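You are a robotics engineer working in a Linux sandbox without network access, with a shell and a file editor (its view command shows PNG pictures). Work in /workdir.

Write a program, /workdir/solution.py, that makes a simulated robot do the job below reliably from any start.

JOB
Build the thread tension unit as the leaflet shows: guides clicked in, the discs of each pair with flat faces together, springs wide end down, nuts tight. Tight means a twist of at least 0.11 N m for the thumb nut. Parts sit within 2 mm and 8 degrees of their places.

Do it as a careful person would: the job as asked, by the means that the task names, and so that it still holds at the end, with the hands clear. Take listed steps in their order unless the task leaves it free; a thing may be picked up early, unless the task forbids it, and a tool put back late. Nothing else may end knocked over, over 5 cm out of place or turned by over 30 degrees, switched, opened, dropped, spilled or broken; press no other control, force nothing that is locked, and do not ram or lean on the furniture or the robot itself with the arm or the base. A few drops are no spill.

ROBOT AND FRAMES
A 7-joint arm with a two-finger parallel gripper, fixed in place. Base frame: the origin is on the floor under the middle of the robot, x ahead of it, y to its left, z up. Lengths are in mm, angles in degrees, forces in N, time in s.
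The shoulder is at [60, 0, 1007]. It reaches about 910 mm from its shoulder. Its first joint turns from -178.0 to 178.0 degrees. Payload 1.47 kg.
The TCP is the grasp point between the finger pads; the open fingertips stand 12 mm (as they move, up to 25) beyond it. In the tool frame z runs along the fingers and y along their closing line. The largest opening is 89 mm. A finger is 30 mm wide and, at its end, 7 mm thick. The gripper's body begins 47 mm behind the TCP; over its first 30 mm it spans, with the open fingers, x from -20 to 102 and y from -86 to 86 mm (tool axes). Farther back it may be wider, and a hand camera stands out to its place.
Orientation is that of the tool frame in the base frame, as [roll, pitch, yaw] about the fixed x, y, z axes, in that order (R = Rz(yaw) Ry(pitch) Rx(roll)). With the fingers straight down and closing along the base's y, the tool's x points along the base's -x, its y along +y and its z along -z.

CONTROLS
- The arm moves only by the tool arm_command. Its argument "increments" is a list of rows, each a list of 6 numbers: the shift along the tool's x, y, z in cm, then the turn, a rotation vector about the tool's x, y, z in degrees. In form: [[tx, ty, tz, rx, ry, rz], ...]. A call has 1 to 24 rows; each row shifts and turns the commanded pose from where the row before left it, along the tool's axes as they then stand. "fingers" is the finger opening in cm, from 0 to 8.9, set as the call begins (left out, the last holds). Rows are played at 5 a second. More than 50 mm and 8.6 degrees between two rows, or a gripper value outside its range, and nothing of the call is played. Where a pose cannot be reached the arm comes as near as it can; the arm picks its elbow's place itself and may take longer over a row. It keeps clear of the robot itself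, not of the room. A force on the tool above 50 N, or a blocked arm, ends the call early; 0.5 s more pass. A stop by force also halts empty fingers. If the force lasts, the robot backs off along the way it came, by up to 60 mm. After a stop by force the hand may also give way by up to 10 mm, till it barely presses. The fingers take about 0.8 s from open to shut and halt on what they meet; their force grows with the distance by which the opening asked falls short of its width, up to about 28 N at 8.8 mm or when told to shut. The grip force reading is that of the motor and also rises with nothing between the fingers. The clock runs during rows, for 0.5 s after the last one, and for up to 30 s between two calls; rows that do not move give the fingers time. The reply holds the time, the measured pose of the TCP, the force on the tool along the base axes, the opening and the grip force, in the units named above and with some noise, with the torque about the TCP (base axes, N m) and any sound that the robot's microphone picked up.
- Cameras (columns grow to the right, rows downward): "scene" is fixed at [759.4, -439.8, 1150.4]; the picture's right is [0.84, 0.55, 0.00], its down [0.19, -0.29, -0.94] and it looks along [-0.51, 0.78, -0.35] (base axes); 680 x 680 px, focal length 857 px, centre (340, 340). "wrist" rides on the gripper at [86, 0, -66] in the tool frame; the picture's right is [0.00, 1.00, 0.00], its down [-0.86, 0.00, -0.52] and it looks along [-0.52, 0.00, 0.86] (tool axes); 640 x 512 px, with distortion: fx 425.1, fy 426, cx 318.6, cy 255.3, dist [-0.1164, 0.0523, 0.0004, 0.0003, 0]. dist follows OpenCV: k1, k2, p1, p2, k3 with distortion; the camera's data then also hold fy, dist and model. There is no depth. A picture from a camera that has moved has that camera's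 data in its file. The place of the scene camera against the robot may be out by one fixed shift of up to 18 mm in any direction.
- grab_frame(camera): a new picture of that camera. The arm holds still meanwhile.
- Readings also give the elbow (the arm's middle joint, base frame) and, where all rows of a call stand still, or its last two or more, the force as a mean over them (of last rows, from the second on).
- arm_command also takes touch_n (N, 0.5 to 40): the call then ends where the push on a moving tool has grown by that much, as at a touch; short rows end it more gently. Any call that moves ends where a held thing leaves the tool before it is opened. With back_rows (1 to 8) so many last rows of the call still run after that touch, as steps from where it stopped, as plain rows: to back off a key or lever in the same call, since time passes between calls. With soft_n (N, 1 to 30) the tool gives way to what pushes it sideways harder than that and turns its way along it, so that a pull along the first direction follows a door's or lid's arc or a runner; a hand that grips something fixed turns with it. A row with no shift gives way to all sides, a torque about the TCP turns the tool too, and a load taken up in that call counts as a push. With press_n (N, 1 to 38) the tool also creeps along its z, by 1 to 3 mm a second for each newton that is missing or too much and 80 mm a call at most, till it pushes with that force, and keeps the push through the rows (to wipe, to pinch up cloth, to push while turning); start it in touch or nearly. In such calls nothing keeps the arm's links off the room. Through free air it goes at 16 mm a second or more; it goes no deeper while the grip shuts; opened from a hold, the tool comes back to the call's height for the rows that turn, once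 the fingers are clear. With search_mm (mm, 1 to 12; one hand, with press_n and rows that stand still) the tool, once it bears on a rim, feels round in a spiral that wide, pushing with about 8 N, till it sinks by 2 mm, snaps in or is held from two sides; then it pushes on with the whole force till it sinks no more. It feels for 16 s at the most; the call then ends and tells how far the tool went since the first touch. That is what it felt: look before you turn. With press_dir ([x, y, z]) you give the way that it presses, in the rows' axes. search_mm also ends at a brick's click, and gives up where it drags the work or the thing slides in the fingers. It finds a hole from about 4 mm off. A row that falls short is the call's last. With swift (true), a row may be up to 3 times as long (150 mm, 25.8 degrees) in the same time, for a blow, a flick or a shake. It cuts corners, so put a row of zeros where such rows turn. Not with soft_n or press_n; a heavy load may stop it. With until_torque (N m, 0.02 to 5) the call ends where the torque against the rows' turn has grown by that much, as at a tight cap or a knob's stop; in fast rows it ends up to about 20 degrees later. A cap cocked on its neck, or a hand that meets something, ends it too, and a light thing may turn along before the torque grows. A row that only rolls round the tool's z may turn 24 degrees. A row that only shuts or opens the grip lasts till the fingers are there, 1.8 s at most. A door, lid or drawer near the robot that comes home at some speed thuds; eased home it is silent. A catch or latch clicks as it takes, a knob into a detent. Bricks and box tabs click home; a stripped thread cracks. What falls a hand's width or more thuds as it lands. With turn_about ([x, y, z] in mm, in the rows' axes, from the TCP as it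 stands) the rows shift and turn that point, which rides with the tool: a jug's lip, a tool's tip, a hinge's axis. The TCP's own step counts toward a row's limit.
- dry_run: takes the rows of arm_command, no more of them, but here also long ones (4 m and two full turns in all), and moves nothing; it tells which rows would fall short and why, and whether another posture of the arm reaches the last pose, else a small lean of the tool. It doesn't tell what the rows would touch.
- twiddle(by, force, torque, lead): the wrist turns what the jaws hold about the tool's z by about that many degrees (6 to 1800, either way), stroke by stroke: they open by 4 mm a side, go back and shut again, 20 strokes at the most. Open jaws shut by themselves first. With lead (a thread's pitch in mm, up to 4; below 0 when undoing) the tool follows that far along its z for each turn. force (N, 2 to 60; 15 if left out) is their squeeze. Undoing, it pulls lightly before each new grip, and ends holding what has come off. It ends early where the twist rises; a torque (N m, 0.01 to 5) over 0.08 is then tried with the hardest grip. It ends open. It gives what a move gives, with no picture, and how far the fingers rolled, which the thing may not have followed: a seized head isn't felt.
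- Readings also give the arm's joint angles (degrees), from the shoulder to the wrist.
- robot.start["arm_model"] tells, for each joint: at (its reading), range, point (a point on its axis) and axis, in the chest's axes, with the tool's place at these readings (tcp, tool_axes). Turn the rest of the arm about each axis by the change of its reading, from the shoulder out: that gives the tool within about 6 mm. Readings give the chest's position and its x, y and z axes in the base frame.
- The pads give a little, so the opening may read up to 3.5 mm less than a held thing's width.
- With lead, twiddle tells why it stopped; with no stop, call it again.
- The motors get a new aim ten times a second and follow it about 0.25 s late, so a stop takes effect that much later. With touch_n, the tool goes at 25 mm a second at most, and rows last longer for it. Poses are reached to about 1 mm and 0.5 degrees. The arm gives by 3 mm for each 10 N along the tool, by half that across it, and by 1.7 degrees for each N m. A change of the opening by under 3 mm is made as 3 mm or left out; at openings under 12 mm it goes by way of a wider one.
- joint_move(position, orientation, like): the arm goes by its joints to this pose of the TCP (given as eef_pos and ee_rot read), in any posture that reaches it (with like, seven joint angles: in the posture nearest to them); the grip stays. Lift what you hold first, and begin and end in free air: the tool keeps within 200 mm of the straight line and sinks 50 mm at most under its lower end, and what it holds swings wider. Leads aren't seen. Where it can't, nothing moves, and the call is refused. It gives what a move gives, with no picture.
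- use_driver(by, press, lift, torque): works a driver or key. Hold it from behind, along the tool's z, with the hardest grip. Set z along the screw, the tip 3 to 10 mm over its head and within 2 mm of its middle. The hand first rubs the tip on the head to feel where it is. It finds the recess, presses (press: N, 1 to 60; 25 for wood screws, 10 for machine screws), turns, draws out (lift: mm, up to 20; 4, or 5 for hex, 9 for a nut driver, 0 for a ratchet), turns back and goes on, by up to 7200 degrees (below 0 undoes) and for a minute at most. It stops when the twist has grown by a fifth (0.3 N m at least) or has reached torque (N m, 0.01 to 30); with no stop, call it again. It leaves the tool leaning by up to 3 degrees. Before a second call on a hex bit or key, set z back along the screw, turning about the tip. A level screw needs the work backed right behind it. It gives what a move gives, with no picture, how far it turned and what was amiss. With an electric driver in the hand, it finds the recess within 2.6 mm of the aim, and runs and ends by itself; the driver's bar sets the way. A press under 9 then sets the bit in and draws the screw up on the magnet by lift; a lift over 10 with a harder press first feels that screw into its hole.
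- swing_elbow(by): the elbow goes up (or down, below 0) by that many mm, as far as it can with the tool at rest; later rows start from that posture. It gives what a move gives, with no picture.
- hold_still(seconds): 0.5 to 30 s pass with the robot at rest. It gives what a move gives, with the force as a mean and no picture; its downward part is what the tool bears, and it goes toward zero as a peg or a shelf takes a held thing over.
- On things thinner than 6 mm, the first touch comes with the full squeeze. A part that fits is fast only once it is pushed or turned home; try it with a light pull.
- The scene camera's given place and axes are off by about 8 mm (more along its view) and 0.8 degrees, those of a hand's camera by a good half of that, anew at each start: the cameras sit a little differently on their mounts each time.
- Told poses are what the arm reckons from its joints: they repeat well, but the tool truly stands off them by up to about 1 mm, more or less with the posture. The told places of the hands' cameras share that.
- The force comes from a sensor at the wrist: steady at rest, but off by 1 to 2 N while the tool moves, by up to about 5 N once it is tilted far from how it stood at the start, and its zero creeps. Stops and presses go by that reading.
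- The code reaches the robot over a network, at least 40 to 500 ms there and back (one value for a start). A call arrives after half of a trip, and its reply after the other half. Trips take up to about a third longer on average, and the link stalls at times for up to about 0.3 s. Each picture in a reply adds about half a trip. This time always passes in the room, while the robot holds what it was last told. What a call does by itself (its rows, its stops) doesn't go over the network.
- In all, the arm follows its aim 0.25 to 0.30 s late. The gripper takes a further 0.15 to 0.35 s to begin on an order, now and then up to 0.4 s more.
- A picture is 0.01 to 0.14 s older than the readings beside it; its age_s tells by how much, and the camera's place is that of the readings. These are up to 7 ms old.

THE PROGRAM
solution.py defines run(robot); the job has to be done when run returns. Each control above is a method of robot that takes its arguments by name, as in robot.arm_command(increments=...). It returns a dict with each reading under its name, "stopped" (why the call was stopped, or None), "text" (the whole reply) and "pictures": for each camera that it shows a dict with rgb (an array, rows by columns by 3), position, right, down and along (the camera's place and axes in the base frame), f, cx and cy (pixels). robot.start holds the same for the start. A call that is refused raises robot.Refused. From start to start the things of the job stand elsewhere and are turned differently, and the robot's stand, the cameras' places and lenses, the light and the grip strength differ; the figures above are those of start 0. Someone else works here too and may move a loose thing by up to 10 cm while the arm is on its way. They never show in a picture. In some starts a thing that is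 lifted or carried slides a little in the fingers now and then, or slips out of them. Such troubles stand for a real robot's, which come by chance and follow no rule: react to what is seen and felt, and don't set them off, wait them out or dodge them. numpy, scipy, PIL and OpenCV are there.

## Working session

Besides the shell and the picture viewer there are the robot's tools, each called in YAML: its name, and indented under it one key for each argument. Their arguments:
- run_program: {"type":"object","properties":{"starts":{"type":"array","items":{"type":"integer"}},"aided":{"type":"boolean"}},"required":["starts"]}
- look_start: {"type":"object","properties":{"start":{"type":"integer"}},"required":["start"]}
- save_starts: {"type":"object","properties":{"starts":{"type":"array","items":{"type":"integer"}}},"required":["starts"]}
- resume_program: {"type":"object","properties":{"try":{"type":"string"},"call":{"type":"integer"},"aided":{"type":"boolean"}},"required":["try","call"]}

Start 0 reads:
clock: 0.0
eef_pos: [456.5, -80.4, 1002.6]
ee_rot: [-179.9, 0.0, 180.0]
contact_force: [0.0, 0.0, 0.0]
ft_torque: [0.0, 0.0, 0.0]
gripper_width: 88.9
gripper_force: 0.0
joint angles: [-98.7, -50.3, 64.1, 122.0, 43.9, 86.9, 131.2]
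elbow: [138.0, 201.0, 1212.1]
chest position: [0.2, -0.0, 1006.8]
chest axes: [[1.0, 0.0, 0.0], [0.0, 1.0, 0.0], [0.0, 0.0, 1.0]]
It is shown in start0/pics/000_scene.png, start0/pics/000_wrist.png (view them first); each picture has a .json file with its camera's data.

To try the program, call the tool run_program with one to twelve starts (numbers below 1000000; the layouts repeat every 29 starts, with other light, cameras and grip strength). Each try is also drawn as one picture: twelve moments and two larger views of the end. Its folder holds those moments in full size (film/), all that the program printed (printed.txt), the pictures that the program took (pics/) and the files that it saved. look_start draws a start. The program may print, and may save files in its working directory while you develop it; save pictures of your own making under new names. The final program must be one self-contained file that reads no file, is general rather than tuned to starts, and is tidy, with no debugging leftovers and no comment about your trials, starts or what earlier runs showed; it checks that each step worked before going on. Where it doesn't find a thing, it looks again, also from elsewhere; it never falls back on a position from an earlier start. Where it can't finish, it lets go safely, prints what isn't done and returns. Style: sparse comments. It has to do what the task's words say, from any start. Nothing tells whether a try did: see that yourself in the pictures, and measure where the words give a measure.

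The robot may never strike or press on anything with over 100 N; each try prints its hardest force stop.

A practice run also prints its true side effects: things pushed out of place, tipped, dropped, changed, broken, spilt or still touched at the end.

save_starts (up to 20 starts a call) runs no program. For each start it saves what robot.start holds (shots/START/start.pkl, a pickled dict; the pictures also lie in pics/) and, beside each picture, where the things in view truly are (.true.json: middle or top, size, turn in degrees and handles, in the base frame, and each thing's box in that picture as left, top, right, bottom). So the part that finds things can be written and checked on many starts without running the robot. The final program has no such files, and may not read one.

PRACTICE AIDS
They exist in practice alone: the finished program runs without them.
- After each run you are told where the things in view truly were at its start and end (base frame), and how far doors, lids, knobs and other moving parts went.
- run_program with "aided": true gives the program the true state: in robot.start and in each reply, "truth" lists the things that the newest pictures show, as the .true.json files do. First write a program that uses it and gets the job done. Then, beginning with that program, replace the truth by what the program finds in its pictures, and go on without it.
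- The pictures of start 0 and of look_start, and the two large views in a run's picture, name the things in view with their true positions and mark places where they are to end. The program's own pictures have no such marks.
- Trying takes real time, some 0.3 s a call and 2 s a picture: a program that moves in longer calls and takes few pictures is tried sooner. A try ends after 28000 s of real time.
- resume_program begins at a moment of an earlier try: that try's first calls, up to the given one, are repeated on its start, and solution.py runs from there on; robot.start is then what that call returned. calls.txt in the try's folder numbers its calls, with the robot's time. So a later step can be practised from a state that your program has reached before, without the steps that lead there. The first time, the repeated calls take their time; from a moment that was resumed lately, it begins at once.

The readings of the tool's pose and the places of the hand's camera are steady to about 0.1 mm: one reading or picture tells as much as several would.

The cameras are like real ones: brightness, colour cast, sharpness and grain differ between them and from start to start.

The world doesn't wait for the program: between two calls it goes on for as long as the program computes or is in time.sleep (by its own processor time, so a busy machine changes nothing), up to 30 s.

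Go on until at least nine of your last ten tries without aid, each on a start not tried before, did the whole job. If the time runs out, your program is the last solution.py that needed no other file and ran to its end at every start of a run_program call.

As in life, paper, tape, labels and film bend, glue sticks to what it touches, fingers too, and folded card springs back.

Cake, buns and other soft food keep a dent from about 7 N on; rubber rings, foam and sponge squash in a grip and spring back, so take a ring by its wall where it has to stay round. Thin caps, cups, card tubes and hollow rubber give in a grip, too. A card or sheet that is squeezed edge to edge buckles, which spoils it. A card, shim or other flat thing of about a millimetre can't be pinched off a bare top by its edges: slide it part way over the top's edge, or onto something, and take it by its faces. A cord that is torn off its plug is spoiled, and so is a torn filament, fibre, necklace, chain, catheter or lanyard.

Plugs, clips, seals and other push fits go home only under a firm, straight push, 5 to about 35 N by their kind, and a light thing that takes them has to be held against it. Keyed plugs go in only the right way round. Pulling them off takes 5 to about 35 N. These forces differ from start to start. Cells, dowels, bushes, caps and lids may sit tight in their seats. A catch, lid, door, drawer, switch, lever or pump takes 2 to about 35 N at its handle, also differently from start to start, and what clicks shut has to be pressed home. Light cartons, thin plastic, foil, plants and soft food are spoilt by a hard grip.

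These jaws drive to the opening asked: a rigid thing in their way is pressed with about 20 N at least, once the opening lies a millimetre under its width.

```bash
cd /workdir; ls -laR . | head -50; cat start0/pics/*.json; nproc; free -g; python3 -V; python3 -c "import cv2, scipy, numpy; print(cv2.__version__, scipy.__version__, numpy.__version__)"
```

```text
.:
total 16
drwxr-xr-x  4 agent agent 4096 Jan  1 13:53 .
drwxr-xr-x 22 root  root  4096 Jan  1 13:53 ..
drwxr-xr-x  2 agent agent 4096 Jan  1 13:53 pics
drwxr-xr-x  3 agent agent 4096 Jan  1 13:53 start0

./pics:
total 8
drwxr-xr-x 2 agent agent 4096 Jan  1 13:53 .
drwxr-xr-x 4 agent agent 4096 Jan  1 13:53 ..

./start0:
total 12
drwxr-xr-x 3 agent agent 4096 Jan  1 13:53 .
drwxr-xr-x 4 agent agent 4096 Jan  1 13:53 ..
drwxr-xr-x 2 agent agent 4096 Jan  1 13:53 pics

./start0/pics:
total 1144
drwxr-xr-x 2 agent agent   4096 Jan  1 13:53 .
drwxr-xr-x 3 agent agent   4096 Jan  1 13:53 ..
-rw-r--r-- 1 agent agent    194 Jan  1  1970 000_scene.json
-rw-r--r-- 1 agent agent 626680 Jan  1  1970 000_scene.png
-rw-r--r-- 1 agent agent    269 Jan  1  1970 000_wrist.json
-rw-r--r-- 1 agent agent 526346 Jan  1  1970 000_wrist.png
{"position": [759.4, -439.8, 1150.4], "right": [0.8357, 0.5492, 0.0], "down": [0.1934, -0.2943, -0.936], "along": [-0.514, 0.7822, -0.3521], "f": 857.1, "cx": 340.0, "cy": 340.0, "age_s": 0.039}{"position": [370.4, -79.6, 1067.7], "right": [-0.0003, 1.0, -0.0013], "down": [0.855, 0.001, 0.5187], "along": [0.5187, -0.001, -0.855], "f": 425.1, "cx": 318.6, "cy": 255.3, "fy": 426.0, "dist": [-0.1164, 0.0523, 0.0004, 0.0003, 0], "model": "radial", "age_s": 0.042}2
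               total        used        free      shared  buff/cache   available
Mem:               3           0           3           0           0           3
Swap:              0           0           0
Python 3.13.15
4.12.0 1.16.1 2.3.5
```

View /workdir/start0/pics/000_scene.png

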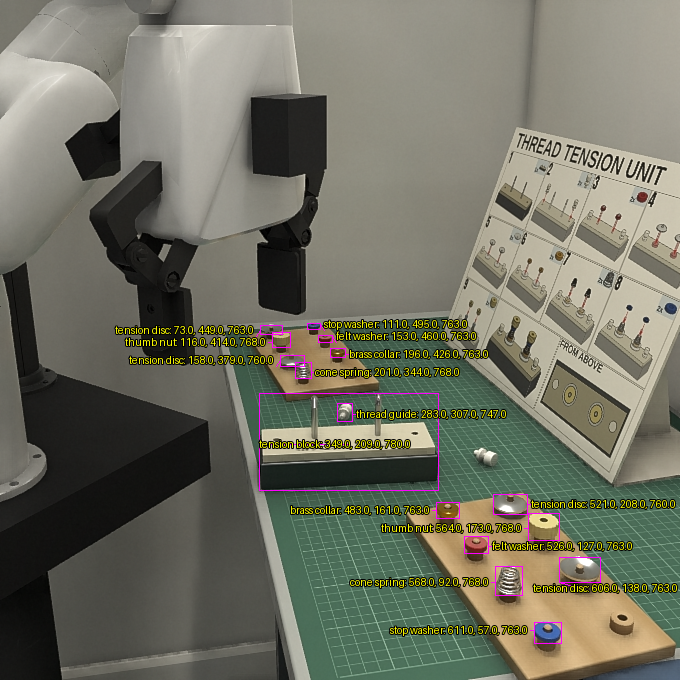

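View /workdir/start0/pics/000_wrist.png

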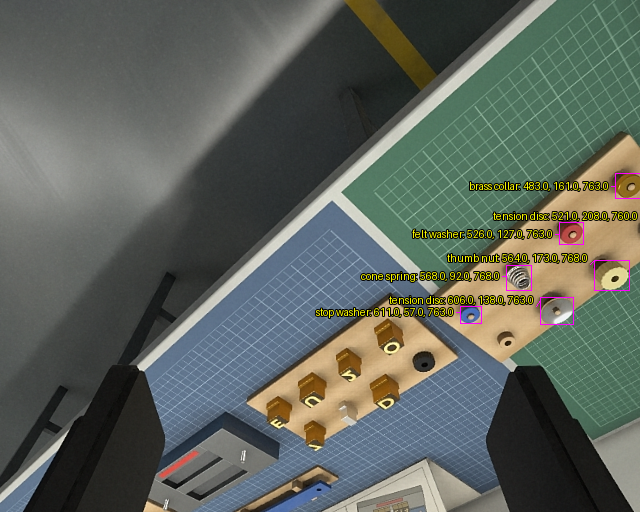

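save_starts:
  starts: [0,1,2,3,4,5,6,7,8,9,10,11,12,13,14,15,16,17,18,19]

```text
shots/0: start.pkl, pics/000_scene.true.json, pics/000_wrist.true.json
shots/1: start.pkl, pics/000_scene.true.json, pics/000_wrist.true.json
shots/2: start.pkl, pics/000_scene.true.json, pics/000_wrist.true.json
shots/3: start.pkl, pics/000_scene.true.json, pics/000_wrist.true.json
shots/4: start.pkl, pics/000_scene.true.json, pics/000_wrist.true.json
shots/5: start.pkl, pics/000_scene.true.json, pics/000_wrist.true.json
shots/6: start.pkl, pics/000_scene.true.json, pics/000_wrist.true.json
shots/7: start.pkl, pics/000_scene.true.json, pics/000_wrist.true.json
shots/8: start.pkl, pics/000_scene.true.json, pics/000_wrist.true.json
shots/9: start.pkl, pics/000_scene.true.json, pics/000_wrist.true.json
shots/10: start.pkl, pics/000_scene.true.json, pics/000_wrist.true.json
shots/11: start.pkl, pics/000_scene.true.json, pics/000_wrist.true.json
shots/12: start.pkl, pics/000_scene.true.json, pics/000_wrist.true.json
shots/13: start.pkl, pics/000_scene.true.json, pics/000_wrist.true.json
shots/14: start.pkl, pics/000_scene.true.json, pics/000_wrist.true.json
shots/15: start.pkl, pics/000_scene.true.json, pics/000_wrist.true.json
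shots/16: start.pkl, pics/000_scene.true.json, pics/000_wrist.true.json
shots/17: start.pkl, pics/000_scene.true.json, pics/000_wrist.true.json
shots/18: start.pkl, pics/000_scene.true.json, pics/000_wrist.true.json
shots/19: start.pkl, pics/000_scene.true.json, pics/000_wrist.true.json
```

look_start:
  start: 1

```text
clock: 0.0
eef_pos: [34.5, 498.1, 1029.1]
ee_rot: [-180.0, 0.0, 180.0]
contact_force: [0.0, 0.0, 0.0]
ft_torque: [0.0, 0.0, 0.0]
gripper_width: 88.9
gripper_force: 0.0
joint angles: [92.3, 3.9, 0.7, 102.1, 0.0, 74.0, -87.1]
elbow: [56.9, 71.9, 1295.8]
chest position: [-0.1, 0.1, 1007.0]
chest axes: [[1.0, 0.0, 0.0], [0.0, 1.0, 0.0], [0.0, 0.0, 1.0]]
pictures: runs/002_start1/pics/000_scene.png, runs/002_start1/pics/000_wrist.png
```

```bash
cd /workdir; cat shots/0/pics/000_scene.true.json; echo; cat shots/0/pics/000_wrist.true.json; echo; python3 -c "
import pickle
d=pickle.load(open('shots/0/start.pkl','rb'))
for k,v in d.items():
    if k!='pictures': print(k, v)
for k,v in d['pictures'].items():
    print(k, {a:(b if a!='rgb' else b.shape) for a,b in v.items()})
"; ls shots/0/pics
```

```text
{"time_s": 0.0, "things": [{"name": "tension block", "centre": [349.0, 209.0, 780.0], "size": [170.0, 64.0, 80.0], "yaw": 39.0, "tilt": 0, "foot_top_z": [740.0, 820.0], "box": [259, 393, 438, 490]}, {"name": "felt washer", "centre": [153.0, 460.0, 763.0], "size": [18.0, 18.0, 5.0], "yaw": 141.0, "tilt": 0, "foot_top_z": [761.0, 766.0], "box": [318, 335, 332, 342]}, {"name": "tension disc", "centre": [158.0, 379.0, 760.0], "size": [30.0, 30.0, 5.0], "yaw": 141.0, "tilt": 180, "foot_top_z": [758.0, 763.0], "box": [280, 355, 304, 366]}, {"name": "tension disc", "centre": [73.0, 449.0, 763.0], "size": [30.0, 30.0, 5.0], "yaw": 141.0, "tilt": 0, "foot_top_z": [761.0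, 766.0], "box": [260, 325, 282, 334]}, {"name": "brass collar", "centre": [196.0, 426.0, 763.0], "size": [19.0, 19.0, 5.0], "yaw": 141.0, "tilt": 0, "foot_top_z": [761.0, 766.0], "box": [330, 348, 345, 357]}, {"name": "cone spring", "centre": [201.0, 344.0, 768.0], "size": [20.0, 20.0, 15.0], "yaw": 141.0, "tilt": 0, "foot_top_z": [761.0, 776.0], "box": [295, 362, 311, 378]}, {"name": "stop washer", "centre": [111.0, 495.0, 763.0], "size": [18.0, 18.0, 4.0], "yaw": 141.0, "tilt": 0, "foot_top_z": [761.0, 765.0], "box": [307, 323, 320, 329]}, {"name": "felt washer", "centre": [526.0, 127.0, 763.0], "size": [18.0, 18.0, 5.0], "yaw": 141.0, "tilt": 0, "foot_top_z": [761.0, 766.0], "box": [464, 536, 488, 553]}, {"name": "tension disc", "centre": [521.0, 208.0, 760.0], "size": [30.0, 30.0, 5.0], "yaw": 141.0, "tilt": 180, "foot_top_z": [758.0, 763.0], "box": [493, 494, 527, 514]}, {"name": "tension disc", "centre": [606.0, 138.0, 763.0], "size": [30.0, 30.0, 5.0], "yaw": 141.0, "tilt": 0, "foot_top_z": [761.0, 766.0], "box": [559, 557, 600, 582]}, {"name": "brass collar", "centre": [483.0, 161.0, 763.0], "size": [19.0, 19.0, 5.0], "yaw": 141.0, "tilt": 0, "foot_top_z": [761.0, 766.0], "box": [436, 502, 459, 518]}, {"name": "cone spring", "centre": [568.0, 92.0, 768.0], "size": [20.0, 20.0, 15.0], "yaw": 141.0, "tilt": 0, "foot_top_z": [761.0, 776.0], "box": [495, 566, 522, 595]}, {"name": "stop washer", "centre": [611.0, 57.0, 763.0], "size": [18.0, 18.0, 4.0], "yaw": 141.0, "tilt": 0, "foot_top_z": [761.0, 765.0], "box": [534, 622, 561, 643]}, {"name": "thumb nut", "centre": [116.0, 414.0, 768.0], "size": [24.0, 24.0, 14.0], "yaw": 141.0, "tilt": 0, "foot_top_z": [761.0, 775.0], "box": [272, 332, 290, 347]}, {"name": "thread guide", "centre": [283.0, 307.0, 747.0], "size":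 [14.0, 14.0, 24.0], "yaw": -69.0, "tilt": 90, "foot_top_z": [740.0, 754.0], "box": [337, 403, 352, 421]}, {"name": "thumb nut", "centre": [564.0, 173.0, 768.0], "size": [24.0, 24.0, 14.0], "yaw": 141.0, "tilt": 0, "foot_top_z": [761.0, 775.0], "box": [528, 513, 559, 540]}]}
{"time_s": 0.0, "things": [{"name": "tension block", "centre": [349.0, 209.0, 780.0], "size": [170.0, 64.0, 80.0], "yaw": 39.0, "tilt": 0, "foot_top_z": [740.0, 820.0]}, {"name": "felt washer", "centre": [153.0, 460.0, 763.0], "size": [18.0, 18.0, 5.0], "yaw": 141.0, "tilt": 0, "foot_top_z": [761.0, 766.0]}, {"name": "tension disc", "centre": [158.0, 379.0, 760.0], "size": [30.0, 30.0, 5.0], "yaw": 141.0, "tilt": 180, "foot_top_z": [758.0, 763.0]}, {"name": "tension disc", "centre": [73.0, 449.0, 763.0], "size": [30.0, 30.0, 5.0], "yaw": 141.0, "tilt": 0, "foot_top_z": [761.0, 766.0]}, {"name": "brass collar", "centre": [196.0, 426.0, 763.0], "size": [19.0, 19.0, 5.0], "yaw": 141.0, "tilt": 0, "foot_top_z": [761.0, 766.0]}, {"name": "cone spring", "centre": [201.0, 344.0, 768.0], "size": [20.0, 20.0, 15.0], "yaw": 141.0, "tilt": 0, "foot_top_z": [761.0, 776.0]}, {"name": "stop washer", "centre": [111.0, 495.0, 763.0], "size": [18.0, 18.0, 4.0], "yaw": 141.0, "tilt": 0, "foot_top_z": [761.0, 765.0]}, {"name": "felt washer", "centre": [526.0, 127.0, 763.0], "size": [18.0, 18.0, 5.0], "yaw": 141.0, "tilt": 0, "foot_top_z": [761.0, 766.0], "box": [559, 222, 583, 244]}, {"name": "tension disc", "centre": [521.0, 208.0, 760.0], "size": [30.0, 30.0, 5.0], "yaw": 141.0, "tilt": 180, "foot_top_z": [758.0, 763.0], "box": [641, 220, 647, 241]}, {"name": "tension disc", "centre": [606.0, 138.0, 763.0], "size": [30.0, 30.0, 5.0], "yaw": 141.0, "tilt": 0, "foot_top_z": [761.0, 766.0], "box": [540, 297, 573, 324]},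 {"name": "brass collar", "centre": [483.0, 161.0, 763.0], "size": [19.0, 19.0, 5.0], "yaw": 141.0, "tilt": 0, "foot_top_z": [761.0, 766.0], "box": [615, 173, 643, 198]}, {"name": "cone spring", "centre": [568.0, 92.0, 768.0], "size": [20.0, 20.0, 15.0], "yaw": 141.0, "tilt": 0, "foot_top_z": [761.0, 776.0], "box": [506, 265, 531, 290]}, {"name": "stop washer", "centre": [611.0, 57.0, 763.0], "size": [18.0, 18.0, 4.0], "yaw": 141.0, "tilt": 0, "foot_top_z": [761.0, 765.0], "box": [460, 306, 481, 323]}, {"name": "thumb nut", "centre": [116.0, 414.0, 768.0], "size": [24.0, 24.0, 14.0], "yaw": 141.0, "tilt": 0, "foot_top_z": [761.0, 775.0]}, {"name": "thread guide", "centre": [283.0, 307.0, 747.0], "size": [14.0, 14.0, 24.0], "yaw": -69.0, "tilt": 90, "foot_top_z": [740.0, 754.0]}, {"name": "thumb nut", "centre": [564.0, 173.0, 768.0], "size": [24.0, 24.0, 14.0], "yaw": 141.0, "tilt": 0, "foot_top_z": [761.0, 775.0], "box": [594, 260, 629, 290]}]}
stopped None
text clock: 0.0
eef_pos: [456.5, -80.4, 1002.6]
ee_rot: [-179.9, 0.0, 180.0]
contact_force: [0.0, 0.0, 0.0]
ft_torque: [0.0, 0.0, 0.0]
gripper_width: 88.9
gripper_force: 0.0
joint angles: [-98.7, -50.3, 64.1, 122.0, 43.9, 86.9, 131.2]
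elbow: [138.0, 201.0, 1212.1]
chest position: [0.2, -0.0, 1006.8]
chest axes: [[1.0, 0.0, 0.0], [0.0, 1.0, 0.0], [0.0, 0.0, 1.0]]
clock 0.0
eef_pos [456.5, -80.4, 1002.6]
ee_rot [-179.9, 0.0, 180.0]
contact_force [0.0, 0.0, 0.0]
ft_torque [0.0, 0.0, 0.0]
gripper_width 88.9
gripper_force 0.0
joint angles [-98.7, -50.3, 64.1, 122.0, 43.9, 86.9, 131.2]
elbow [138.0, 201.0, 1212.1]
chest position [0.2, -0.0, 1006.8]
chest axes [[1.0, 0.0, 0.0], [0.0, 1.0, 0.0], [0.0, 0.0, 1.0]]
arm_model {'at': [-98.65, -50.32, 64.13, 121.98, 43.9, 86.88, 131.24], 'range': [[-175.0, 175.0], [-116.0, 118.0], [-175.0, 175.0], [-3.0, 181.0], [-175.0, 175.0], [-95.0, 178.0], [-175.0, 175.0]], 'point': [[60.0, 0.0, 0.0], [60.0, 0.0, 0.0], [93.9, 222.9, 187.1], [138.4, 201.4, 204.7], [406.1, -22.8, 242.2], [406.1, -22.8, 242.2], [456.2, -80.1, 145.3]], 'axis': [[0.0, 0.0, 1.0], [0.9886, -0.1504, 0.0], [0.1158, 0.7609, 0.6385], [0.5178, 0.5023, -0.6925], [0.6577, -0.7514, -0.0533], [0.7525, 0.6586, -0.0001], [0.0007, -0.0009, -1.0]], 'slides': [False, False, False, False, False, False, False], 'tcp': [456.3, -80.2, -4.5], 'tool_axes': [[-1.0, 0.0008, -0.0007], [0.0008, 1.0, -0.0009], [0.0007, -0.0009, -1.0]]}
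scene {'position': array([ 759.4, -439.8, 1150.4]), 'right': array([0.8357, 0.5492, 0.    ]), 'down': array([ 0.1934, -0.2943, -0.936 ]), 'along': array([-0.514 ,  0.7822, -0.3521]), 'f': 857.1, 'cx': 340.0, 'cy': 340.0, 'age_s': 0.039, 'rgb': (680, 680, 3)}
wrist {'position': array([ 370.4,  -79.6, 1067.7]), 'right': array([-3.0e-04,  1.0e+00, -1.3e-03]), 'down': array([0.855 , 0.001 , 0.5187]), 'along': array([ 0.5187, -0.001 , -0.855 ]), 'f': 425.1, 'cx': 318.6, 'cy': 255.3, 'fy': 426.0, 'dist': array([-0.1164,  0.0523,  0.0004,  0.0003,  0.    ]), 'model': 'radial', 'age_s': 0.042, 'rgb': (512, 640, 3)}
000_scene.json
000_scene.png
000_scene.true.json
000_wrist.json
000_wrist.png
000_wrist.true.json
```

View /workdir/runs/002_start1/pics/000_scene.png

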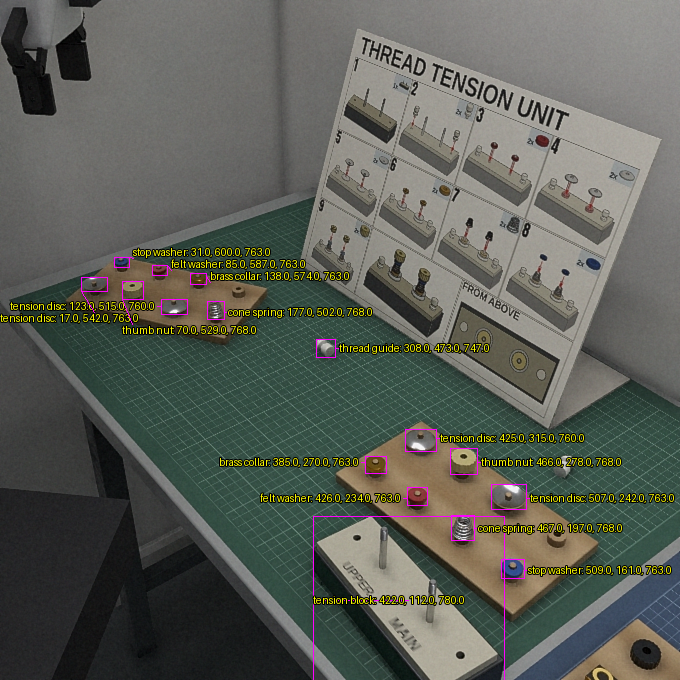

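View /workdir/runs/002_start1/pics/000_wrist.png

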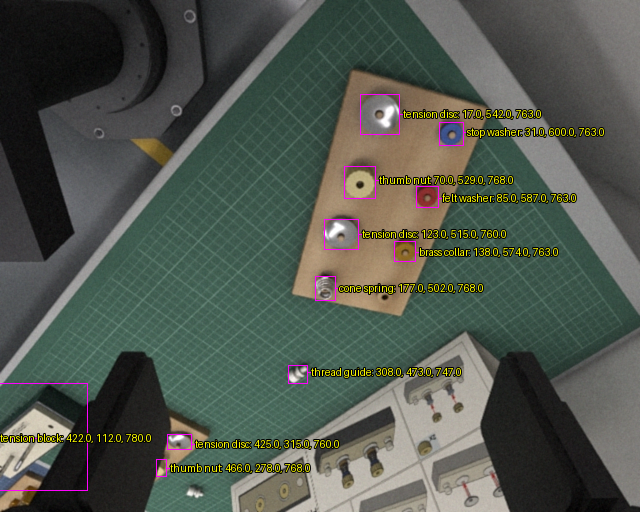

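```bash
cd /workdir; mkdir -p dev; cat > dev/mont.py <<'E'
import sys
from PIL import Image
def mont(files, out, cols, scale=1.0):
    ims=[Image.open(f).convert('RGB') for f in files]
    w=int(max(i.width for i in ims)*scale); h=int(max(i.height for i in ims)*scale)
    rows=(len(ims)+cols-1)//cols
    M=Image.new('RGB',(w*cols,h*rows))
    for k,i in enumerate(ims):
        M.paste(i.resize((int(i.width*scale),int(i.height*scale)),Image.LANCZOS),((k%cols)*w,(k//cols)*h))
    M.save(out)
if __name__=='__main__':
    mont(sys.argv[4:], sys.argv[1], int(sys.argv[2]), float(sys.argv[3]))
E
python3 dev/mont.py dev/m1.png 4 0.7 $(for i in 2 3 4 5 6 7 8 9 10 11 12 13; do echo shots/$i/pics/000_scene.png; done)
python3 -c "
from PIL import Image
im=Image.open('shots/1/pics/000_scene.png').crop((290,20,670,430)); im.resize((im.width*3,im.height*3),Image.LANCZOS).save('dev/leaf.png')"
python3 - <<'E'
import json,pickle
for s in range(20):
    d=pickle.load(open(f'/workdir/shots/{s}/start.pkl','rb'))
    t=json.load(open(f'/workdir/shots/{s}/pics/000_scene.true.json'))['things']
    print(s, d['eef_pos'], d['ee_rot'], d['chest position'], d['pictures']['scene']['position'], d['pictures']['scene']['along'], d['pictures']['scene']['f'], len(t))
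    for x in t:
        if x['name'] in('tension block','thread guide','thumb nut','tension disc'): print('    ',x['name'],x['centre'],x['yaw'],x['tilt'],x['size'])
E
```

```text
0 [456.5, -80.4, 1002.6] [-179.9, 0.0, 180.0] [0.2, -0.0, 1006.8] [ 759.4 -439.8 1150.4] [-0.514   0.7822 -0.3521] 857.1 16
     tension block [349.0, 209.0, 780.0] 39.0 0 [170.0, 64.0, 80.0]
     tension disc [158.0, 379.0, 760.0] 141.0 180 [30.0, 30.0, 5.0]
     tension disc [73.0, 449.0, 763.0] 141.0 0 [30.0, 30.0, 5.0]
     tension disc [521.0, 208.0, 760.0] 141.0 180 [30.0, 30.0, 5.0]
     tension disc [606.0, 138.0, 763.0] 141.0 0 [30.0, 30.0, 5.0]
     thumb nut [116.0, 414.0, 768.0] 141.0 0 [24.0, 24.0, 14.0]
     thread guide [283.0, 307.0, 747.0] -69.0 90 [14.0, 14.0, 24.0]
     thumb nut [564.0, 173.0, 768.0] 141.0 0 [24.0, 24.0, 14.0]
1 [34.5, 498.1, 1029.1] [-180.0, 0.0, 180.0] [-0.1, 0.1, 1007.0] [ 420.9 -364.1 1359.1] [-0.1152  0.8074 -0.5787] 915.0 16
     tension block [422.0, 112.0, 780.0] -50.0 0 [170.0, 64.0, 80.0]
     tension disc [123.0, 515.0, 760.0] 166.0 180 [30.0, 30.0, 5.0]
     tension disc [17.0, 542.0, 763.0] 166.0 0 [30.0, 30.0, 5.0]
     tension disc [425.0, 315.0, 760.0] 138.0 180 [30.0, 30.0, 5.0]
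     tension disc [507.0, 242.0, 763.0] 138.0 0 [30.0, 30.0, 5.0]
     thumb nut [70.0, 529.0, 768.0] 166.0 0 [24.0, 24.0, 14.0]
     thread guide [308.0, 473.0, 747.0] 134.0 90 [14.0, 14.0, 24.0]
     thumb nut [466.0, 278.0, 768.0] 138.0 0 [24.0, 24.0, 14.0]
2 [371.2, 125.5, 1044.7] [180.0, 0.1, 179.9] [0.2, -0.1, 1006.8] [ -27.9 -653.5 1341.9] [ 0.4917  0.6762 -0.5487] 862.3 16
     tension block [521.0, -41.0, 780.0] 88.0 0 [170.0, 64.0, 80.0]
     tension disc [496.0, 189.0, 760.0] 76.0 180 [30.0, 30.0, 5.0]
     tension disc [523.0, 295.0, 763.0] 76.0 0 [30.0, 30.0, 5.0]
     tension disc [429.0, -201.0, 760.0] 96.0 180 [30.0, 30.0, 5.0]
     tension disc [439.0, -311.0, 763.0] 96.0 0 [30.0, 30.0, 5.0]
     thumb nut [510.0, 242.0, 768.0] 76.0 0 [24.0, 24.0, 14.0]
     thread guide [398.0, 125.0, 747.0] 7.0 90 [14.0, 14.0, 24.0]
     thumb nut [434.0, -256.0, 768.0] 96.0 0 [24.0, 24.0, 14.0]
3 [416.3, 202.2, 1056.5] [180.0, 0.0, 180.0] [-0.0, -0.0, 1006.9] [  46.4  187.9 1694.5] [ 0.3025  0.109  -0.9469] 778.1 16
     tension block [365.0, 261.0, 780.0] 86.0 0 [170.0, 64.0, 80.0]
     tension disc [258.0, 421.0, 760.0] 136.0 180 [30.0, 30.0, 5.0]
     tension disc [178.0, 497.0, 763.0] 136.0 0 [30.0, 30.0, 5.0]
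     tension disc [456.0, 147.0, 760.0] 149.0 180 [30.0, 30.0, 5.0]
     tension disc [550.0, 90.0, 763.0] 149.0 0 [30.0, 30.0, 5.0]
     thumb nut [218.0, 459.0, 768.0] 136.0 0 [24.0, 24.0, 14.0]
     thread guide [177.0, 412.0, 747.0] -101.0 90 [14.0, 14.0, 24.0]
     thumb nut [503.0, 119.0, 768.0] 149.0 0 [24.0, 24.0, 14.0]
4 [397.3, -237.2, 1044.3] [180.0, 0.0, -179.9] [0.2, -0.1, 1007.1] [   6.1 -614.9 1147.9] [ 0.4905  0.8025 -0.3397] 878.9 16
     tension block [506.0, 78.0, 780.0] 154.0 0 [170.0, 64.0, 80.0]
     tension disc [484.0, 291.0, 760.0] 76.0 180 [30.0, 30.0, 5.0]
     tension disc [510.0, 398.0, 763.0] 76.0 0 [30.0, 30.0, 5.0]
     tension disc [486.0, -104.0, 760.0] 88.0 180 [30.0, 30.0, 5.0]
     tension disc [483.0, -214.0, 763.0] 88.0 0 [30.0, 30.0, 5.0]
     thumb nut [497.0, 344.0, 768.0] 76.0 0 [24.0, 24.0, 14.0]
     thread guide [378.0, 425.0, 747.0] -147.0 90 [14.0, 14.0, 24.0]
     thumb nut [485.0, -159.0, 768.0] 88.0 0 [24.0, 24.0, 14.0]
5 [388.7, 48.5, 1098.4] [-180.0, 0.0, 180.0] [-0.0, -0.1, 1006.9] [ 634.7 -350.7 1210.7] [-0.3693  0.8261 -0.4257] 750.6 16
     tension block [352.0, 366.0, 780.0] -166.0 0 [170.0, 64.0, 80.0]
     tension disc [154.0, 456.0, 760.0] 122.0 180 [30.0, 30.0, 5.0]
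     tension disc [97.0, 550.0, 763.0] 122.0 0 [30.0, 30.0, 5.0]
     tension disc [427.0, 283.0, 760.0] 135.0 180 [30.0, 30.0, 5.0]
     tension disc [505.0, 204.0, 763.0] 135.0 0 [30.0, 30.0, 5.0]
     thumb nut [126.0, 503.0, 768.0] 122.0 0 [24.0, 24.0, 14.0]
     thread guide [287.0, 249.0, 747.0] 17.0 90 [14.0, 14.0, 24.0]
     thumb nut [466.0, 243.0, 768.0] 135.0 0 [24.0, 24.0, 14.0]
6 [412.4, -276.3, 995.0] [-180.0, 0.0, -179.9] [0.1, 0.1, 1007.2] [ 223.5  259.5 1721.4] [ 0.2451 -0.1989 -0.9489] 809.3 16
     tension block [476.0, 6.0, 780.0] -169.0 0 [170.0, 64.0, 80.0]
     tension disc [505.0, 224.0, 760.0] 89.0 180 [30.0, 30.0, 5.0]
     tension disc [508.0, 334.0, 763.0] 89.0 0 [30.0, 30.0, 5.0]
     tension disc [474.0, -167.0, 760.0] 83.0 180 [30.0, 30.0, 5.0]
     tension disc [461.0, -276.0, 763.0] 83.0 0 [30.0, 30.0, 5.0]
     thumb nut [507.0, 279.0, 768.0] 89.0 0 [24.0, 24.0, 14.0]
     thread guide [396.0, 236.0, 747.0] -92.0 90 [14.0, 14.0, 24.0]
     thumb nut [468.0, -221.0, 768.0] 83.0 0 [24.0, 24.0, 14.0]
7 [445.8, -125.7, 1001.8] [-180.0, 0.0, -180.0] [0.1, -0.0, 1006.9] [ 570.  -627.6 1153.1] [-0.1112  0.9465 -0.303 ] 902.5 16
     tension block [495.0, 251.0, 780.0] 43.0 0 [170.0, 64.0, 80.0]
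     tension disc [218.0, 301.0, 760.0] 141.0 180 [30.0, 30.0, 5.0]
     tension disc [133.0, 370.0, 763.0] 141.0 0 [30.0, 30.0, 5.0]
     tension disc [570.0, 140.0, 760.0] 155.0 180 [30.0, 30.0, 5.0]
     tension disc [669.0, 93.0, 763.0] 155.0 0 [30.0, 30.0, 5.0]
     thumb nut [175.0, 336.0, 768.0] 141.0 0 [24.0, 24.0, 14.0]
     thread guide [444.0, 323.0, 747.0] 97.0 90 [14.0, 14.0, 24.0]
     thumb nut [619.0, 117.0, 768.0] 155.0 0 [24.0, 24.0, 14.0]
8 [381.5, 103.1, 1072.2] [180.0, 0.0, -180.0] [-0.1, 0.2, 1006.9] [ 245.6 -495.6 1517.1] [ 0.2186  0.6087 -0.7627] 768.4 16
     tension block [437.0, 33.0, 780.0] 64.0 0 [170.0, 64.0, 80.0]
     tension disc [433.0, 240.0, 760.0] 115.0 180 [30.0, 30.0, 5.0]
     tension disc [387.0, 340.0, 763.0] 115.0 0 [30.0, 30.0, 5.0]
     tension disc [527.0, -111.0, 760.0] 87.0 180 [30.0, 30.0, 5.0]
     tension disc [521.0, -221.0, 763.0] 87.0 0 [30.0, 30.0, 5.0]
     thumb nut [410.0, 290.0, 768.0] 115.0 0 [24.0, 24.0, 14.0]
     thread guide [517.0, 287.0, 751.0] 51.0 116 [14.0, 14.0, 24.0]
     thumb nut [524.0, -166.0, 768.0] 87.0 0 [24.0, 24.0, 14.0]
9 [388.8, 2.8, 1098.8] [180.0, 0.0, -180.0] [-0.0, -0.1, 1007.0] [ -47.8 -811.  1244.5] [ 0.4671  0.7644 -0.4444] 864.0 16
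     tension block [354.0, -122.0, 780.0] 159.0 0 [170.0, 64.0, 80.0]
     tension disc [369.0, 52.0, 760.0] 82.0 180 [30.0, 30.0, 5.0]
     tension disc [385.0, 160.0, 763.0] 82.0 0 [30.0, 30.0, 5.0]
     tension disc [367.0, -274.0, 760.0] 98.0 180 [30.0, 30.0, 5.0]
     tension disc [383.0, -383.0, 763.0] 98.0 0 [30.0, 30.0, 5.0]
     thumb nut [377.0, 106.0, 768.0] 82.0 0 [24.0, 24.0, 14.0]
     thread guide [285.0, 53.0, 747.0] 120.0 90 [14.0, 14.0, 24.0]
     thumb nut [375.0, -328.0, 768.0] 98.0 0 [24.0, 24.0, 14.0]
10 [454.8, 27.4, 994.0] [180.0, 0.1, -180.0] [0.1, 0.1, 1007.0] [ 145.4 -469.  1442. ] [ 0.4835  0.5263 -0.6994] 934.1 16
     tension block [550.0, 86.0, 780.0] -138.0 0 [170.0, 64.0, 80.0]
     tension disc [572.0, 287.0, 760.0] 94.0 180 [30.0, 30.0, 5.0]
     tension disc [565.0, 397.0, 763.0] 94.0 0 [30.0, 30.0, 5.0]
     tension disc [578.0, -102.0, 760.0] 80.0 180 [30.0, 30.0, 5.0]
     tension disc [559.0, -210.0, 763.0] 80.0 0 [30.0, 30.0, 5.0]
     thumb nut [569.0, 342.0, 768.0] 94.0 0 [24.0, 24.0, 14.0]
     thread guide [494.0, 299.0, 747.0] 26.0 90 [14.0, 14.0, 24.0]
     thumb nut [569.0, -156.0, 768.0] 80.0 0 [24.0, 24.0, 14.0]
     thread guide [594.0, -258.0, 747.0] 82.0 90 [14.0, 14.0, 24.0]
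11 [443.0, 135.1, 995.0] [-179.9, 0.0, 179.9] [-0.0, -0.1, 1006.9] [ 281.3 -669.8 1083.2] [ 0.19    0.9612 -0.2   ] 769.3 16
     tension block [409.0, 212.0, 780.0] -130.0 0 [170.0, 64.0, 80.0]
     tension disc [222.0, 384.0, 760.0] 154.0 180 [30.0, 30.0, 5.0]
     tension disc [124.0, 433.0, 763.0] 154.0 0 [30.0, 30.0, 5.0]
     tension disc [565.0, 220.0, 760.0] 131.0 180 [30.0, 30.0, 5.0]
     tension disc [637.0, 138.0, 763.0] 131.0 0 [30.0, 30.0, 5.0]
     thumb nut [173.0, 408.0, 768.0] 154.0 0 [24.0, 24.0, 14.0]
     thread guide [388.0, 418.0, 747.0] 100.0 90 [14.0, 14.0, 24.0]
     thumb nut [601.0, 179.0, 768.0] 131.0 0 [24.0, 24.0, 14.0]
12 [493.7, -0.4, 1066.4] [-180.0, 0.0, -180.0] [-0.2, -0.1, 1007.0] [ 321.6 -425.4 1349.7] [ 0.0752  0.8411 -0.5356] 875.1 16
     tension block [386.0, 392.0, 780.0] -53.0 0 [170.0, 64.0, 80.0]
     tension disc [133.0, 492.0, 760.0] 124.0 180 [30.0, 30.0, 5.0]
     tension disc [72.0, 583.0, 763.0] 124.0 0 [30.0, 30.0, 5.0]
     tension disc [437.0, 239.0, 760.0] 142.0 180 [30.0, 30.0, 5.0]
     tension disc [524.0, 171.0, 763.0] 142.0 0 [30.0, 30.0, 5.0]
     thumb nut [103.0, 537.0, 768.0] 124.0 0 [24.0, 24.0, 14.0]
     thread guide [236.0, 679.0, 747.0] -66.0 90 [14.0, 14.0, 24.0]
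     thumb nut [481.0, 205.0, 768.0] 142.0 0 [24.0, 24.0, 14.0]
13 [365.0, -25.3, 1094.3] [-179.7, 0.0, -179.9] [0.1, 0.0, 1006.9] [ 112.9 -618.6 1395.1] [ 0.286   0.7386 -0.6104] 806.9 16
     tension block [393.0, 32.0, 780.0] -14.0 0 [170.0, 64.0, 80.0]
     tension disc [330.0, 307.0, 760.0] 71.0 180 [30.0, 30.0, 5.0]
     tension disc [366.0, 412.0, 763.0] 71.0 0 [30.0, 30.0, 5.0]
     tension disc [335.0, -78.0, 760.0] 108.0 180 [30.0, 30.0, 5.0]
     tension disc [369.0, -183.0, 763.0] 108.0 0 [30.0, 30.0, 5.0]
     thumb nut [348.0, 360.0, 768.0] 71.0 0 [24.0, 24.0, 14.0]
     thread guide [515.0, 104.0, 747.0] 51.0 90 [14.0, 14.0, 24.0]
     thumb nut [352.0, -131.0, 768.0] 108.0 0 [24.0, 24.0, 14.0]
14 [445.8, 159.7, 1017.7] [180.0, -0.1, -179.9] [-0.1, 0.1, 1007.1] [  57.7 -734.7 1918.7] [ 0.3006  0.4472 -0.8424] 934.1 16
     tension block [502.0, -146.0, 780.0] 127.0 0 [170.0, 64.0, 80.0]
     tension disc [433.0, 77.0, 760.0] 103.0 180 [30.0, 30.0, 5.0]
     tension disc [408.0, 184.0, 763.0] 103.0 0 [30.0, 30.0, 5.0]
     tension disc [504.0, -312.0, 760.0] 75.0 180 [30.0, 30.0, 5.0]
     tension disc [476.0, -418.0, 763.0] 75.0 0 [30.0, 30.0, 5.0]
     thumb nut [420.0, 131.0, 768.0] 103.0 0 [24.0, 24.0, 14.0]
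     thread guide [624.0, 212.0, 747.0] -153.0 90 [14.0, 14.0, 24.0]
     thumb nut [490.0, -365.0, 768.0] 75.0 0 [24.0, 24.0, 14.0]
15 [452.7, 97.3, 1049.9] [179.8, 0.0, 179.9] [-0.1, -0.0, 1006.8] [ 248.1 -435.9 1245.6] [ 0.1183  0.8957 -0.4287] 926.2 16
     tension block [422.0, 456.0, 780.0] -43.0 0 [170.0, 64.0, 80.0]
     tension disc [145.0, 514.0, 760.0] 132.0 180 [30.0, 30.0, 5.0]
     tension disc [71.0, 595.0, 763.0] 132.0 0 [30.0, 30.0, 5.0]
     tension disc [456.0, 303.0, 760.0] 128.0 180 [30.0, 30.0, 5.0]
     tension disc [523.0, 216.0, 763.0] 128.0 0 [30.0, 30.0, 5.0]
     thumb nut [108.0, 554.0, 768.0] 132.0 0 [24.0, 24.0, 14.0]
     thread guide [284.0, 432.0, 747.0] 42.0 90 [14.0, 14.0, 24.0]
     thumb nut [489.0, 259.0, 768.0] 128.0 0 [24.0, 24.0, 14.0]
16 [43.7, 435.1, 1054.3] [-180.0, 0.0, 180.0] [0.0, -0.1, 1007.1] [ 641.  -257.1 1421.7] [-0.3003  0.7061 -0.6413] 788.4 16
     tension block [436.0, 414.0, 780.0] -98.0 0 [170.0, 64.0, 80.0]
     tension disc [198.0, 548.0, 760.0] 126.0 180 [30.0, 30.0, 5.0]
     tension disc [133.0, 637.0, 763.0] 126.0 0 [30.0, 30.0, 5.0]
     tension disc [549.0, 323.0, 760.0] 132.0 180 [30.0, 30.0, 5.0]
     tension disc [623.0, 241.0, 763.0] 132.0 0 [30.0, 30.0, 5.0]
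     thumb nut [165.0, 592.0, 768.0] 126.0 0 [24.0, 24.0, 14.0]
     thread guide [267.0, 735.0, 747.0] 62.0 90 [14.0, 14.0, 24.0]
     thumb nut [586.0, 282.0, 768.0] 132.0 0 [24.0, 24.0, 14.0]
17 [447.3, -235.6, 1032.2] [180.0, 0.0, -180.0] [0.1, -0.1, 1007.0] [  82.  -780.1 1147.1] [ 0.4524  0.8196 -0.3515] 934.1 16
     tension block [508.0, -66.0, 780.0] -66.0 0 [170.0, 64.0, 80.0]
     tension disc [448.0, 132.0, 760.0] 107.0 180 [30.0, 30.0, 5.0]
     tension disc [415.0, 237.0, 763.0] 107.0 0 [30.0, 30.0, 5.0]
     tension disc [497.0, -204.0, 760.0] 103.0 180 [30.0, 30.0, 5.0]
     tension disc [521.0, -311.0, 763.0] 103.0 0 [30.0, 30.0, 5.0]
     thumb nut [431.0, 185.0, 768.0] 107.0 0 [24.0, 24.0, 14.0]
     thread guide [587.0, 172.0, 747.0] 1.0 90 [14.0, 14.0, 24.0]
     thumb nut [509.0, -257.0, 768.0] 103.0 0 [24.0, 24.0, 14.0]
18 [444.5, 192.6, 1052.5] [-180.0, 0.0, -179.8] [-0.2, -0.0, 1007.0] [ 453.7 -414.1 1438.3] [-0.1339  0.7426 -0.6562] 709.6 16
     tension block [375.0, 300.0, 780.0] -123.0 0 [170.0, 64.0, 80.0]
     tension disc [223.0, 386.0, 760.0] 133.0 180 [30.0, 30.0, 5.0]
     tension disc [148.0, 467.0, 763.0] 133.0 0 [30.0, 30.0, 5.0]
     tension disc [451.0, 179.0, 760.0] 137.0 180 [30.0, 30.0, 5.0]
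     tension disc [532.0, 104.0, 763.0] 137.0 0 [30.0, 30.0, 5.0]
     thumb nut [185.0, 426.0, 768.0] 133.0 0 [24.0, 24.0, 14.0]
     thread guide [330.0, 487.0, 747.0] -102.0 90 [14.0, 14.0, 24.0]
     thumb nut [491.0, 142.0, 768.0] 137.0 0 [24.0, 24.0, 14.0]
19 [447.0, 292.0, 1024.0] [180.0, 0.0, 180.0] [0.2, -0.0, 1007.1] [ 336.  -349.3 1464.4] [-0.0526  0.7072 -0.7051] 827.0 16
     tension block [282.0, 346.0, 780.0] -97.0 0 [170.0, 64.0, 80.0]
     tension disc [131.0, 490.0, 760.0] 139.0 180 [30.0, 30.0, 5.0]
     tension disc [48.0, 561.0, 763.0] 139.0 0 [30.0, 30.0, 5.0]
     tension disc [416.0, 210.0, 760.0] 127.0 180 [30.0, 30.0, 5.0]
     tension disc [482.0, 122.0, 763.0] 127.0 0 [30.0, 30.0, 5.0]
     thumb nut [89.0, 525.0, 768.0] 139.0 0 [24.0, 24.0, 14.0]
     thread guide [394.0, 417.0, 747.0] 13.0 90 [14.0, 14.0, 24.0]
     thumb nut [449.0, 166.0, 768.0] 127.0 0 [24.0, 24.0, 14.0]
```

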